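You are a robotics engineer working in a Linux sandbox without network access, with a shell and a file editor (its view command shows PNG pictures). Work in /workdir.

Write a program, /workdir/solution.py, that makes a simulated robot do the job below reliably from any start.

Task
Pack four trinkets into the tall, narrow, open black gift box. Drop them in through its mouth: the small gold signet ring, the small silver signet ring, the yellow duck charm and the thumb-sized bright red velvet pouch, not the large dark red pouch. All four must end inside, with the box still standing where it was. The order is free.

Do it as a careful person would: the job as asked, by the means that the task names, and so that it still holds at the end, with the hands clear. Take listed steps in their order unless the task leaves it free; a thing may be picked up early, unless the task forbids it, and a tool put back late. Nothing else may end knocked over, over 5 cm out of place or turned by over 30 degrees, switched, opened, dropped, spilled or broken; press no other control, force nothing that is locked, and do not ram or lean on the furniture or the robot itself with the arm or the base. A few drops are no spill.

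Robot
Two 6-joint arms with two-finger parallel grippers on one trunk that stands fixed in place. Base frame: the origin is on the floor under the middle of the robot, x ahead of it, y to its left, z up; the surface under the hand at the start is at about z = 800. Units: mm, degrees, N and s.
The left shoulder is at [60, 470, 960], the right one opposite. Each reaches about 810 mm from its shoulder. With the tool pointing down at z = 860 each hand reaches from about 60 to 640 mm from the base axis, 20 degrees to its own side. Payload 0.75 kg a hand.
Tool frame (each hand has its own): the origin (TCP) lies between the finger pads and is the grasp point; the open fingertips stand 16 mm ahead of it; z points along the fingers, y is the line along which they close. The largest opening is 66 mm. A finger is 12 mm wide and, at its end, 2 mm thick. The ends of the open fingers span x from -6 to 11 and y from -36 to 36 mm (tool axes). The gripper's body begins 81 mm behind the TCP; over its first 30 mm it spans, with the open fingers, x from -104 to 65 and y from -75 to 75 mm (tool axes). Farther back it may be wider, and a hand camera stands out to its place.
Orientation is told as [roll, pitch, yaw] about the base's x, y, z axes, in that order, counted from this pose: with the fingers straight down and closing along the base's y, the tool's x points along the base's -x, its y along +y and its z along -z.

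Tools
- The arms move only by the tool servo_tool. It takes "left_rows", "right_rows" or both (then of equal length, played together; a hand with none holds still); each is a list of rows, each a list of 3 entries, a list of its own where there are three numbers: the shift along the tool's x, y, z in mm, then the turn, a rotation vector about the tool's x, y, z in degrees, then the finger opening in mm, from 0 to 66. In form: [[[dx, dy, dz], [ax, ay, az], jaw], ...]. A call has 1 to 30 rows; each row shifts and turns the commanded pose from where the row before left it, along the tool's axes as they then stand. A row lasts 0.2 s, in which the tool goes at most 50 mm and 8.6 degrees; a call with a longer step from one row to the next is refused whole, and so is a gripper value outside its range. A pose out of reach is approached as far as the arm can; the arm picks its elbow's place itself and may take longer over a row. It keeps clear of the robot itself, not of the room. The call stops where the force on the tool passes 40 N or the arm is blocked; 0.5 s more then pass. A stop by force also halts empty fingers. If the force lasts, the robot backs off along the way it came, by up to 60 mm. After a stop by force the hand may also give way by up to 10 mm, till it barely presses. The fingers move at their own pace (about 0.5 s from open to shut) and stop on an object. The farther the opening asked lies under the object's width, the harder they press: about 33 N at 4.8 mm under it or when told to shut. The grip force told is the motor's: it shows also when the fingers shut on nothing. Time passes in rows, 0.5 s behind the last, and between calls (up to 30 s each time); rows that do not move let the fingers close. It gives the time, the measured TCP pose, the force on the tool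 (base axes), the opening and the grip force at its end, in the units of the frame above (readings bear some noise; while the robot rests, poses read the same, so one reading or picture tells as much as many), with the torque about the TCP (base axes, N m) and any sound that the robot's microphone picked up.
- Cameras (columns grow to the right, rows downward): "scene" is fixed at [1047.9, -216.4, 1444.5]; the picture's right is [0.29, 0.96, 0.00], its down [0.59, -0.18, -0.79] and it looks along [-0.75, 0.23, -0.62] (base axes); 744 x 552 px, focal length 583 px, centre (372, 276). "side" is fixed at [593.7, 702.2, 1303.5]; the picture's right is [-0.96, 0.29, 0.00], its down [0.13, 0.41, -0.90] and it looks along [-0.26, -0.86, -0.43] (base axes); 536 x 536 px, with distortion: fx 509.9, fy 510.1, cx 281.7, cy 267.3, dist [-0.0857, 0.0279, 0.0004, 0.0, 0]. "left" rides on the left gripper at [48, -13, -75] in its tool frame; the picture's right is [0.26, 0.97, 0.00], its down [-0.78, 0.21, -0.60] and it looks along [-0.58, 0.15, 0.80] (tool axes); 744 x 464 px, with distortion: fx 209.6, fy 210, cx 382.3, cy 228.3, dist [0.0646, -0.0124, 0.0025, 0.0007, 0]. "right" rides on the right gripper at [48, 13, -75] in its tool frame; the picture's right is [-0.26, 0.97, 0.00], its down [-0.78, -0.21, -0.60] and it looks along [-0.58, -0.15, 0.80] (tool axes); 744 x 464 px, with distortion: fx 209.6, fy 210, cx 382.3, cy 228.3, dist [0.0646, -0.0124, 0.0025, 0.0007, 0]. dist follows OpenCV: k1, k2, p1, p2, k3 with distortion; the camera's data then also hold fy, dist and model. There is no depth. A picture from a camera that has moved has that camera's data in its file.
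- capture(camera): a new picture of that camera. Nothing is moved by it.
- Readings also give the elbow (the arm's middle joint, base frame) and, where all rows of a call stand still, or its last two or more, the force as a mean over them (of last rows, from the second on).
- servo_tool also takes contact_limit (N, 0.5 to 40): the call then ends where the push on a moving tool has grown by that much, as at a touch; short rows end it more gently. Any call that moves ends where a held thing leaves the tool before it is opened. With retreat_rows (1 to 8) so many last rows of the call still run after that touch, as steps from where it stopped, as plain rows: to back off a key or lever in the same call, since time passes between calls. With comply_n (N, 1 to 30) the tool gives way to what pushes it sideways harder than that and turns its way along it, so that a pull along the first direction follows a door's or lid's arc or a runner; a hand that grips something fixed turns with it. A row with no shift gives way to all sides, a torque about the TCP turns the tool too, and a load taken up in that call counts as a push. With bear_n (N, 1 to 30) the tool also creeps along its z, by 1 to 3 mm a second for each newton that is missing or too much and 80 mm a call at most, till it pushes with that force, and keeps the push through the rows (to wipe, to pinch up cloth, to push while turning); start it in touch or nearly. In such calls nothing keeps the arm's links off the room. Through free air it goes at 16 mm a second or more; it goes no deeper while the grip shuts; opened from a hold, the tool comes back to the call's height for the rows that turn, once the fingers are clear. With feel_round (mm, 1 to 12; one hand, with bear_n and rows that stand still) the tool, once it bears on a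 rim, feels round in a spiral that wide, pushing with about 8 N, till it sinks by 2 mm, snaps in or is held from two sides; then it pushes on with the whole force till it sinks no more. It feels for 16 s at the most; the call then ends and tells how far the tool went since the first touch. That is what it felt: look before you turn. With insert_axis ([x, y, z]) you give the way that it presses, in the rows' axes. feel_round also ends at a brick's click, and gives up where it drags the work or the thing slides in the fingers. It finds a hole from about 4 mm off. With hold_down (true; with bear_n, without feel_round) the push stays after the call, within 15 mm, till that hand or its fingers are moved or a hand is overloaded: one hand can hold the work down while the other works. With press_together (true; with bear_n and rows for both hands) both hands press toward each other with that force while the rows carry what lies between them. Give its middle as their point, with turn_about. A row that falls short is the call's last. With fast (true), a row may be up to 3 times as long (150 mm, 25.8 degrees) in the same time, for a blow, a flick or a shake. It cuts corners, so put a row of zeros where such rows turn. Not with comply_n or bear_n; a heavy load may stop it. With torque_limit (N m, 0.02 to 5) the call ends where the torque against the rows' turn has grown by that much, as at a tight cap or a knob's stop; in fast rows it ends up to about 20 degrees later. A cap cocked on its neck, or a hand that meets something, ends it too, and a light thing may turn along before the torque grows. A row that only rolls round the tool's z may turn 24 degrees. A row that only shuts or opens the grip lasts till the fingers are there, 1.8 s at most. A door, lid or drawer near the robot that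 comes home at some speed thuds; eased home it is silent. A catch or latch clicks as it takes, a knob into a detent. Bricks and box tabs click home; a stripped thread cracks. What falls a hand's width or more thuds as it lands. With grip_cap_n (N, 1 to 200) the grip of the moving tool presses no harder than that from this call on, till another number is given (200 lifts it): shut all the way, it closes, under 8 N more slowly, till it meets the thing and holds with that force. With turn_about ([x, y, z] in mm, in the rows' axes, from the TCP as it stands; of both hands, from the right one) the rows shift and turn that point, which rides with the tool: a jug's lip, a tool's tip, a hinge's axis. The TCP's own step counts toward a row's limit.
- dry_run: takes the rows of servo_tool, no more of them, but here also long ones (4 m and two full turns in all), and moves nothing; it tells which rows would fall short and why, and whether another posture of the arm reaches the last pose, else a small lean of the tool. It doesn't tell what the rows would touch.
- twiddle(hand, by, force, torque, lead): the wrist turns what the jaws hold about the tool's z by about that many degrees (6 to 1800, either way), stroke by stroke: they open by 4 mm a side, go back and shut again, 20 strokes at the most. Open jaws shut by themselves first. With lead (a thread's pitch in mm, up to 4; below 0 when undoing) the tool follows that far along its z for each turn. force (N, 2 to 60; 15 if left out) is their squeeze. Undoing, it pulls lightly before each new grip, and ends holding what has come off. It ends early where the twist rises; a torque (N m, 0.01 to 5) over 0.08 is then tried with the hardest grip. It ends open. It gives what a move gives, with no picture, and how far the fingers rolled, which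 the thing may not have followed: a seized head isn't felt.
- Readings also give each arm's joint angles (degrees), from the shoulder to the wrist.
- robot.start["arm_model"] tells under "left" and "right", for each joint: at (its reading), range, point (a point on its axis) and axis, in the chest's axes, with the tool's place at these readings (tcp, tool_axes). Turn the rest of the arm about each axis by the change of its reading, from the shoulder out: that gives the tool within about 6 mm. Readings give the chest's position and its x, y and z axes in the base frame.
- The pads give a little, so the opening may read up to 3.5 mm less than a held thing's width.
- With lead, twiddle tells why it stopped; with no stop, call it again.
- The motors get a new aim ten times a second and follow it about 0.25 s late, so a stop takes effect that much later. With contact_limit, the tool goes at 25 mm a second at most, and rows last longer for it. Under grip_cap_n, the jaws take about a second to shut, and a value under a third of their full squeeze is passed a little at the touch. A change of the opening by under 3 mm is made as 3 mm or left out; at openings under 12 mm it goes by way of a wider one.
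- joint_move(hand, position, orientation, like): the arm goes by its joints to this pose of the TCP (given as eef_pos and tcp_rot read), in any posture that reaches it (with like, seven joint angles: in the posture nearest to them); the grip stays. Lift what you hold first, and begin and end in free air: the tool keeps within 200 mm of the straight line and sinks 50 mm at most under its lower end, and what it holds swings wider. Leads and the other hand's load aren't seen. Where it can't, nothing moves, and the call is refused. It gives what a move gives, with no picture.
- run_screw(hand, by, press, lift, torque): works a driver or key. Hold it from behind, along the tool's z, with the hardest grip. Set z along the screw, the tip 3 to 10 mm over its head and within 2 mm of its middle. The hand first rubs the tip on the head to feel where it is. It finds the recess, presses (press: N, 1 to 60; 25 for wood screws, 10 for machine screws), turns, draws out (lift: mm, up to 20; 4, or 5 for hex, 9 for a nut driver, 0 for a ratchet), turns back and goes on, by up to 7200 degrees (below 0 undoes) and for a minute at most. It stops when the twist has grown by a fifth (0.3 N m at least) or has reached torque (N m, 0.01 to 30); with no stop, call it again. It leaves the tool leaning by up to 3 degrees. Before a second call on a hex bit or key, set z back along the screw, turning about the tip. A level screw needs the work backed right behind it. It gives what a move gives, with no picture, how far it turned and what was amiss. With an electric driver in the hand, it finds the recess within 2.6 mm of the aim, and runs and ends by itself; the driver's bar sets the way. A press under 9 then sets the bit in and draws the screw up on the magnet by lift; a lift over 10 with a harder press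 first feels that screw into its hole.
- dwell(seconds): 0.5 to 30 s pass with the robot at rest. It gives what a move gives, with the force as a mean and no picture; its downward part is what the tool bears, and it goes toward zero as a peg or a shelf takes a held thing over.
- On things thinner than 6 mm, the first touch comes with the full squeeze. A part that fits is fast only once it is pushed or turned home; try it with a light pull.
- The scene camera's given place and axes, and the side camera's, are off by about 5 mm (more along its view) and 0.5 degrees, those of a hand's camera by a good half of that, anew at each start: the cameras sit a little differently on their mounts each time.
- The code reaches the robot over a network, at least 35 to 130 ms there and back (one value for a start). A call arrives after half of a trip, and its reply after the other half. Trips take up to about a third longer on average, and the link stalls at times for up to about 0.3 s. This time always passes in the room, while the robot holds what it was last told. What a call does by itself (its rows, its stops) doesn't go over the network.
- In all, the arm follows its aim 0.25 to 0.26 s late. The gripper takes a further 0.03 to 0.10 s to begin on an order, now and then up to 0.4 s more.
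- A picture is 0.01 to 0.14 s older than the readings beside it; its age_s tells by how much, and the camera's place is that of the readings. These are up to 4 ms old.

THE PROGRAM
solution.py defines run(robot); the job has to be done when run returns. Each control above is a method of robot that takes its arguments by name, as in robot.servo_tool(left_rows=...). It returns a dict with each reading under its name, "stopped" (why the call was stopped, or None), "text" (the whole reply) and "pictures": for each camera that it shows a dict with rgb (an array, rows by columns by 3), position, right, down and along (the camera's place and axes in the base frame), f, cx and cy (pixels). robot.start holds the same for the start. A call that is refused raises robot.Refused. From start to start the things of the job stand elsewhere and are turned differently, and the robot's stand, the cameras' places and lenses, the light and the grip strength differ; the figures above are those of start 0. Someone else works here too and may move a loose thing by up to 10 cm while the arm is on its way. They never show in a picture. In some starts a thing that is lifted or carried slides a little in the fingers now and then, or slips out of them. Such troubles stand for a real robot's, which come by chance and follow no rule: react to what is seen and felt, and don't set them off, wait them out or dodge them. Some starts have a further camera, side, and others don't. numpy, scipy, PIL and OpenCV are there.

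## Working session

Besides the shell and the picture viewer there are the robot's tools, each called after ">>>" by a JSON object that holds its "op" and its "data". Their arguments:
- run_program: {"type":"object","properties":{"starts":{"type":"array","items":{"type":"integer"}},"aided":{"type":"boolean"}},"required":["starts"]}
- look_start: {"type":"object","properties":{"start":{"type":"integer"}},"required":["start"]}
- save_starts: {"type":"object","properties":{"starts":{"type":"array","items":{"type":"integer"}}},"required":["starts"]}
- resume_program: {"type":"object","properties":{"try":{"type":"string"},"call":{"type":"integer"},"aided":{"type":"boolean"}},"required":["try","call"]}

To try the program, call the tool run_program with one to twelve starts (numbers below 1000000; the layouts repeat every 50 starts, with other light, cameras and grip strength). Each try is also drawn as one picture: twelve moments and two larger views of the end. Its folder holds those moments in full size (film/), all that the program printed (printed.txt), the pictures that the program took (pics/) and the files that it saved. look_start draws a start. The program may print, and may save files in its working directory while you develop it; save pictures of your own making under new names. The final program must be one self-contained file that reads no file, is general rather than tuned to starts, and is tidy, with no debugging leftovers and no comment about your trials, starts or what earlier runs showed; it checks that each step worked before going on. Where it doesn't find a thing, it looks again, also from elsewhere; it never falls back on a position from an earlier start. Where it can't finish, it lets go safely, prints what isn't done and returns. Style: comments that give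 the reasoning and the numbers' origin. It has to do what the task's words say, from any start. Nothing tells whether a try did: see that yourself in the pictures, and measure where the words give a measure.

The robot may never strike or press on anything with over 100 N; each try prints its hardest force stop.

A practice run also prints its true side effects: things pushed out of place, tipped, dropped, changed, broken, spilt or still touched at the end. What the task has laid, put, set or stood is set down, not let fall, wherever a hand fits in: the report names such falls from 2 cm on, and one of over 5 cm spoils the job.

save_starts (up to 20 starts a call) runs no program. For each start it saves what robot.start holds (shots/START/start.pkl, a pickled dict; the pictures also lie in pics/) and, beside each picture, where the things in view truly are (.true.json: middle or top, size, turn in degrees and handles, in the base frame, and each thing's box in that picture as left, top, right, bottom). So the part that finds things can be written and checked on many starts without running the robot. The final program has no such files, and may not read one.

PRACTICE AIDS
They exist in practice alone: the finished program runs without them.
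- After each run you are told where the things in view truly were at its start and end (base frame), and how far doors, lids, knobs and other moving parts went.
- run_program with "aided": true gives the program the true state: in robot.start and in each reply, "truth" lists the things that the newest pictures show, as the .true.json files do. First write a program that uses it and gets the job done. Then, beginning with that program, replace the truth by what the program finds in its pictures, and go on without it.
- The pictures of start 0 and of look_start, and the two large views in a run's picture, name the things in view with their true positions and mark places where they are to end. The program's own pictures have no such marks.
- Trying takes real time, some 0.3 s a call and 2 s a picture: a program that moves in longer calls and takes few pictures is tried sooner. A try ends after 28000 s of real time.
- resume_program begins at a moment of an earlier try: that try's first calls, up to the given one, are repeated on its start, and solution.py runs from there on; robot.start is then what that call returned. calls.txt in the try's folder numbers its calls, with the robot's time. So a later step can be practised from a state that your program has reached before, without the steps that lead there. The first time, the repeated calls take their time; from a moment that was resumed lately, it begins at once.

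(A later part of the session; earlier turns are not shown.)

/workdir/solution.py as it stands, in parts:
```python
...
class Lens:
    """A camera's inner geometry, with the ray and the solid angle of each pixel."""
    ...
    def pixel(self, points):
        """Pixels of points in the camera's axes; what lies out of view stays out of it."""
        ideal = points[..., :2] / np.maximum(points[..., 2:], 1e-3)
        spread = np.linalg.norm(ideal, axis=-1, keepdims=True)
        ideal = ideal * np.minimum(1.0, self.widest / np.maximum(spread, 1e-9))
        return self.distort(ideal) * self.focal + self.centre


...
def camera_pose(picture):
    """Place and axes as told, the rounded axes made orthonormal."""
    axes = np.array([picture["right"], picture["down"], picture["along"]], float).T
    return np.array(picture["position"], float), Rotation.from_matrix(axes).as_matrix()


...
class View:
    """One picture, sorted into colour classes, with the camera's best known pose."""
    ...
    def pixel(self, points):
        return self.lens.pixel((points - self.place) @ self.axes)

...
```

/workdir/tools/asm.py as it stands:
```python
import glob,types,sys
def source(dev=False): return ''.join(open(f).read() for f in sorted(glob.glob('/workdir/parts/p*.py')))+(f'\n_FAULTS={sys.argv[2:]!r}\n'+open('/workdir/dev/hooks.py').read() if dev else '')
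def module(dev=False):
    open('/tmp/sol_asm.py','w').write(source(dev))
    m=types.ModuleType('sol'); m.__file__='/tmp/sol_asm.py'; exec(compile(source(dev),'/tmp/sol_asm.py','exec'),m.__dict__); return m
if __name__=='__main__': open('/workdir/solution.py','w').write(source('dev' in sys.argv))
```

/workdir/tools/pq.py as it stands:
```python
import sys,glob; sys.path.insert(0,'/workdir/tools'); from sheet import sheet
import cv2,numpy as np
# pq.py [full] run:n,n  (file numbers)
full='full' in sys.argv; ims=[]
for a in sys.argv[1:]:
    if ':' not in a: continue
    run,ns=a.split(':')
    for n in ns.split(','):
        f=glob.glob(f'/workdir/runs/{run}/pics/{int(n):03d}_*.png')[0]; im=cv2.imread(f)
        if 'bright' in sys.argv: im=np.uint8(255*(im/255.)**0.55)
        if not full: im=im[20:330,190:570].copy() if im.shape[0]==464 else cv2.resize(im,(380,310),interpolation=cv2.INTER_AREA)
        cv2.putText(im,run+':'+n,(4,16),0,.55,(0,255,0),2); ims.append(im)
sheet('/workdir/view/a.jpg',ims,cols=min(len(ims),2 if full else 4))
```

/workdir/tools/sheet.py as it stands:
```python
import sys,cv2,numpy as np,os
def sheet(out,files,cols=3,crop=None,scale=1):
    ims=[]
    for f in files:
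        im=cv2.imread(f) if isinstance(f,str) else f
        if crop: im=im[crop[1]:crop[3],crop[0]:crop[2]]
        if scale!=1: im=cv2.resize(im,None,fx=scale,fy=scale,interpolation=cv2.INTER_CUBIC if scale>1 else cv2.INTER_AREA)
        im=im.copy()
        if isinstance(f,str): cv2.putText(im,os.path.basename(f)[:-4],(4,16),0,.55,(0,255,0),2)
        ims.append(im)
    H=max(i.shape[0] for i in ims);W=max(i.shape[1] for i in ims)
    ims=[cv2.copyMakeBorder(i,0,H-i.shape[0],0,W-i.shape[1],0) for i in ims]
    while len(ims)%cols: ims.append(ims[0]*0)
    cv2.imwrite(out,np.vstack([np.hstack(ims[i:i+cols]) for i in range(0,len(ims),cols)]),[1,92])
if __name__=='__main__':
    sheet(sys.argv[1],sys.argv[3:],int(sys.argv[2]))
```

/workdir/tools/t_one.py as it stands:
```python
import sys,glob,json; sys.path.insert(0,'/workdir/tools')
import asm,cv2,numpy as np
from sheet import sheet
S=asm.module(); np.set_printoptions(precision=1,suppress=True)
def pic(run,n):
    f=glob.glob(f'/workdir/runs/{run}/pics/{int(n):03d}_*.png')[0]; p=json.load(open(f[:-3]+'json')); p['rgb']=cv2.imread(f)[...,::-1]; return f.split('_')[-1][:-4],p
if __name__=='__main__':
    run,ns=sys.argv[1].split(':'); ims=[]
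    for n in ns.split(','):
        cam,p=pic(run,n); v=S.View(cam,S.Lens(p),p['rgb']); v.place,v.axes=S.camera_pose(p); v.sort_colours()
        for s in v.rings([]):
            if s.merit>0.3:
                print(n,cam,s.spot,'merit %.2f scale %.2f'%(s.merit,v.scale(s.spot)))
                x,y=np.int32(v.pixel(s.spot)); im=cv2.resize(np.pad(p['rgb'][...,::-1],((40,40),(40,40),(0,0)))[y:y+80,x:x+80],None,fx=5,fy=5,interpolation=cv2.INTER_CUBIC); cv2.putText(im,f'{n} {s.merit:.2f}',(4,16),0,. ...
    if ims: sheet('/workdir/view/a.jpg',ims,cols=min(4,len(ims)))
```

View /workdir/view/a.jpg

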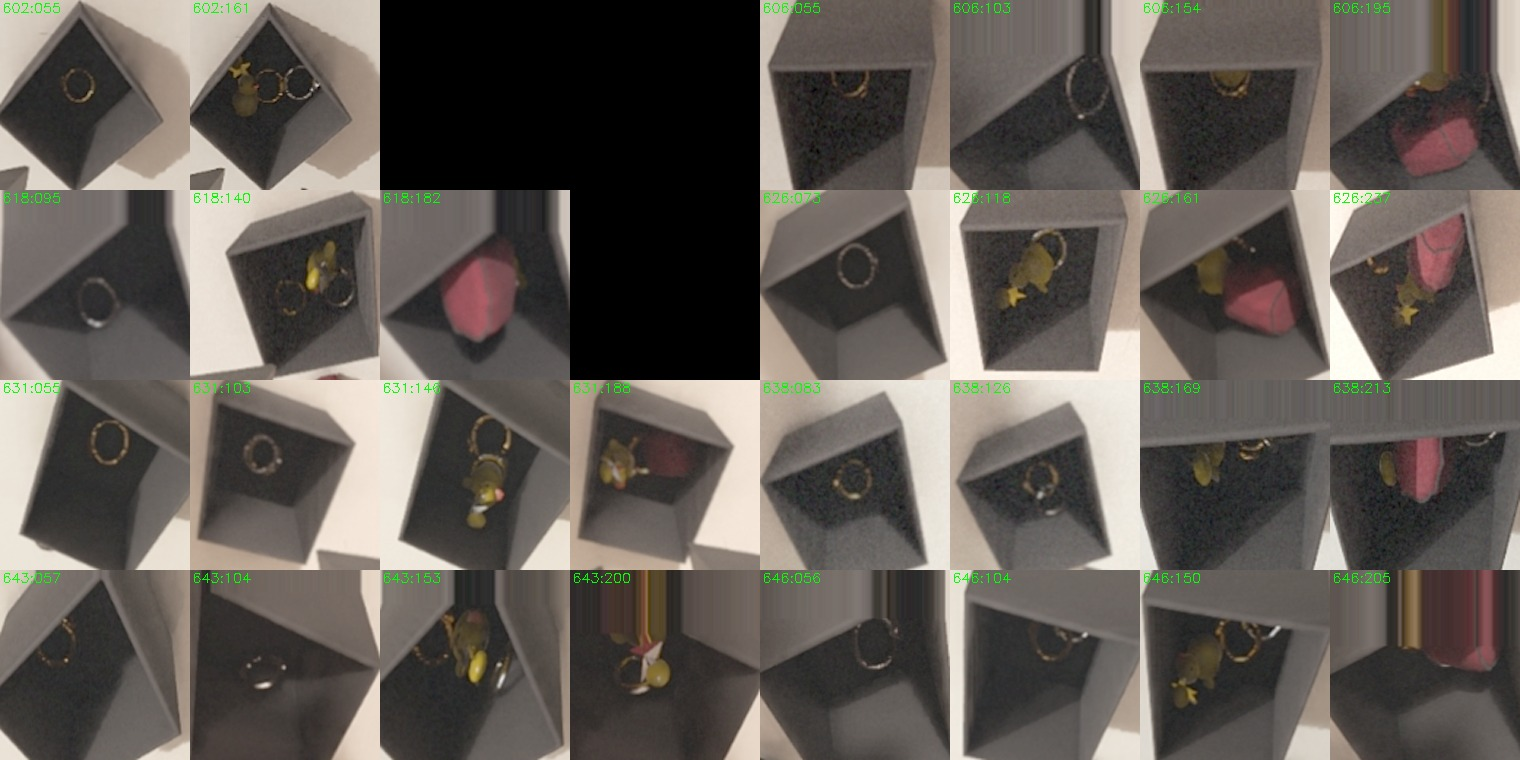

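```bash
cd /workdir; A=""; for s in 602 643 626 634; do n=$(ls runs/029_start$s/pics/*.png | sed 's/.*\///; s/_.*//' | tail -6 | head -2 | tr '\n' ',' | sed 's/,$//'); A="$A 029_start$s:$n"; done; echo $A; python3 tools/pq.py bright $A; python3 - <<'E'
import sys,glob; sys.path.insert(0,'/workdir/tools')
import cv2,numpy as np
from sheet import sheet
ims=[]
for s in (602,643,626,634):
    for f in sorted(glob.glob(f'/workdir/runs/029_start{s}/pics/*.png'))[-6:-4]:
        im=np.uint8(255*(cv2.imread(f)[0:260,230:530]/255.)**0.5); im=cv2.resize(im,None,fx=1.27,fy=1.27,interpolation=cv2.INTER_CUBIC)
        cv2.putText(im,f'{s}:'+f.split('/')[-1][:3],(2,14),0,.5,(0,255,0),1); ims.append(im)
sheet('/workdir/view/a.jpg',ims,cols=4)
E
```

```text
029_start602:199,202 029_start643:197,200 029_start626:234,237 029_start634:195,198
```

View /workdir/view/a.jpg

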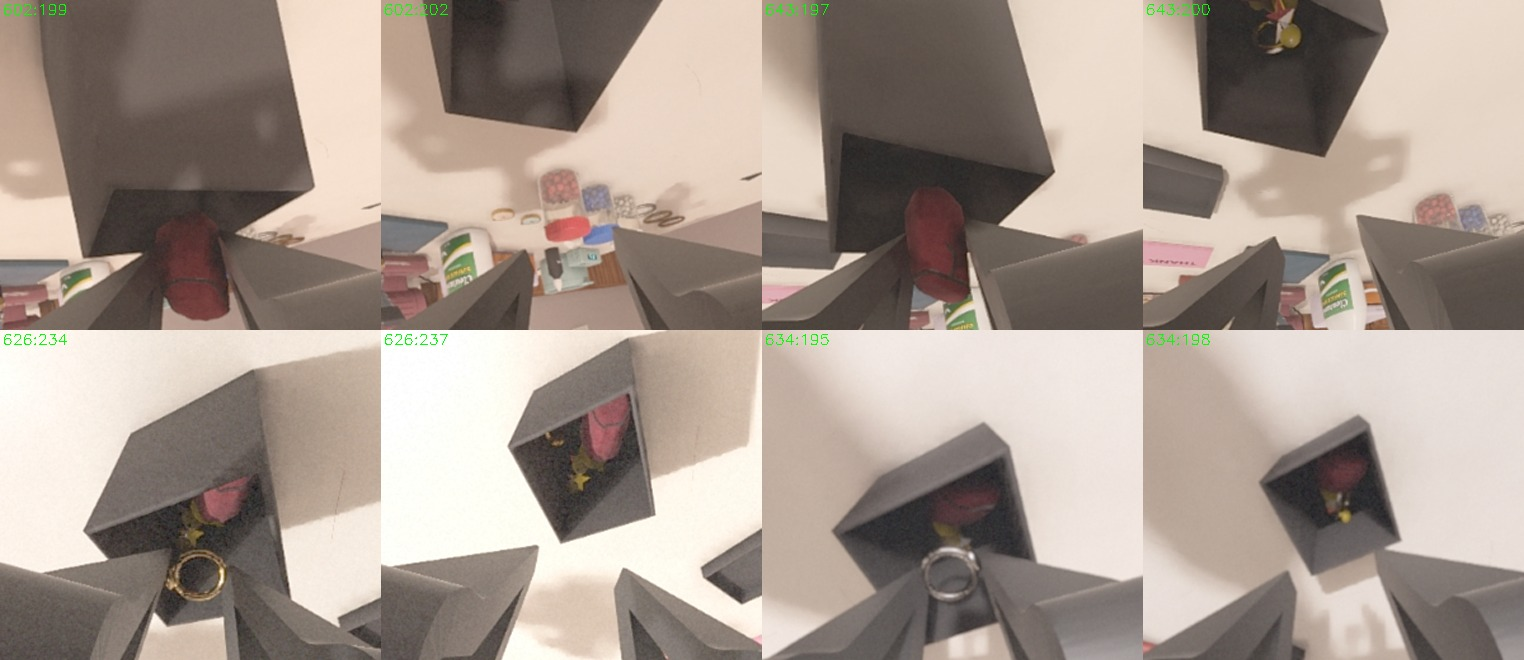

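```bash
cd /workdir; python3 - <<'E'
import sys,glob,json; sys.path.insert(0,'/workdir/tools')
from t_one import *
ims=[]
for s,box in ((602,(422,160)),(643,(511,25))):
    for f in sorted(glob.glob(f'/workdir/runs/029_start{s}/pics/*.png'))[-4:-2]:
        cam,p=pic(f'029_start{s}',f.split('/')[-1][:3]); v=S.View(cam,S.Lens(p),p['rgb']); v.place,v.axes=S.camera_pose(p); c=v.pixel(np.r_[box,840.])
        im=cv2.getRectSubPix(cv2.imread(f),(190,190),(float(c[0]),float(c[1]))); im=np.uint8(255*(cv2.resize(im,None,fx=2,fy=2,interpolation=cv2.INTER_CUBIC)/255.)**0.5)
        cv2.putText(im,f'{s} {cam}',(2,14),0,.5,(0,255,0),1); ims.append(im)
sheet('/workdir/view/a.jpg',ims,cols=4)
E
cmp solution.py runs/029_start646/solution.py && echo "solution.py is the tested file"; grep -c "_FAULTS\|pickle\|open(" solution.py
```

```text
solution.py is the tested file
0
```

View /workdir/view/a.jpg

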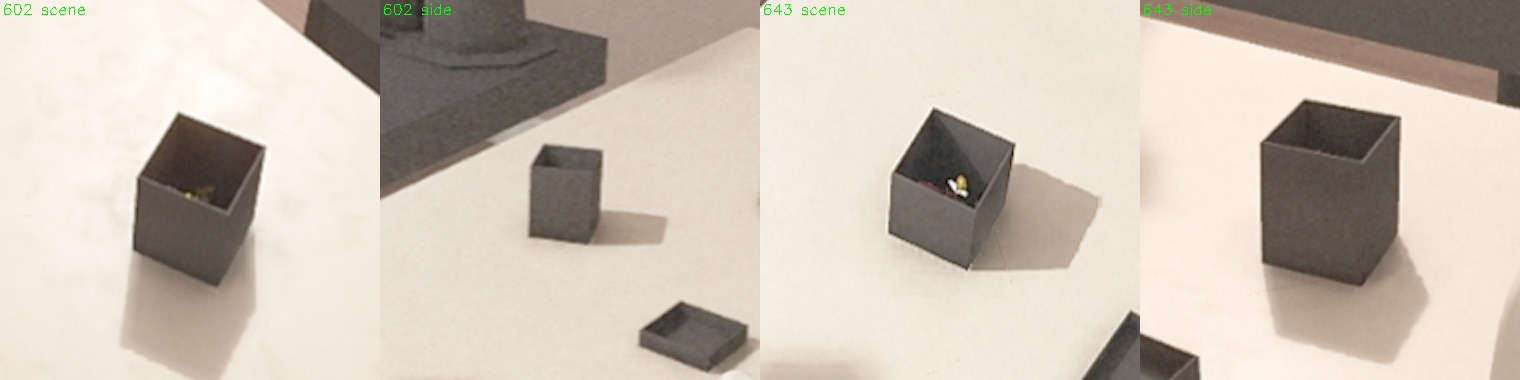

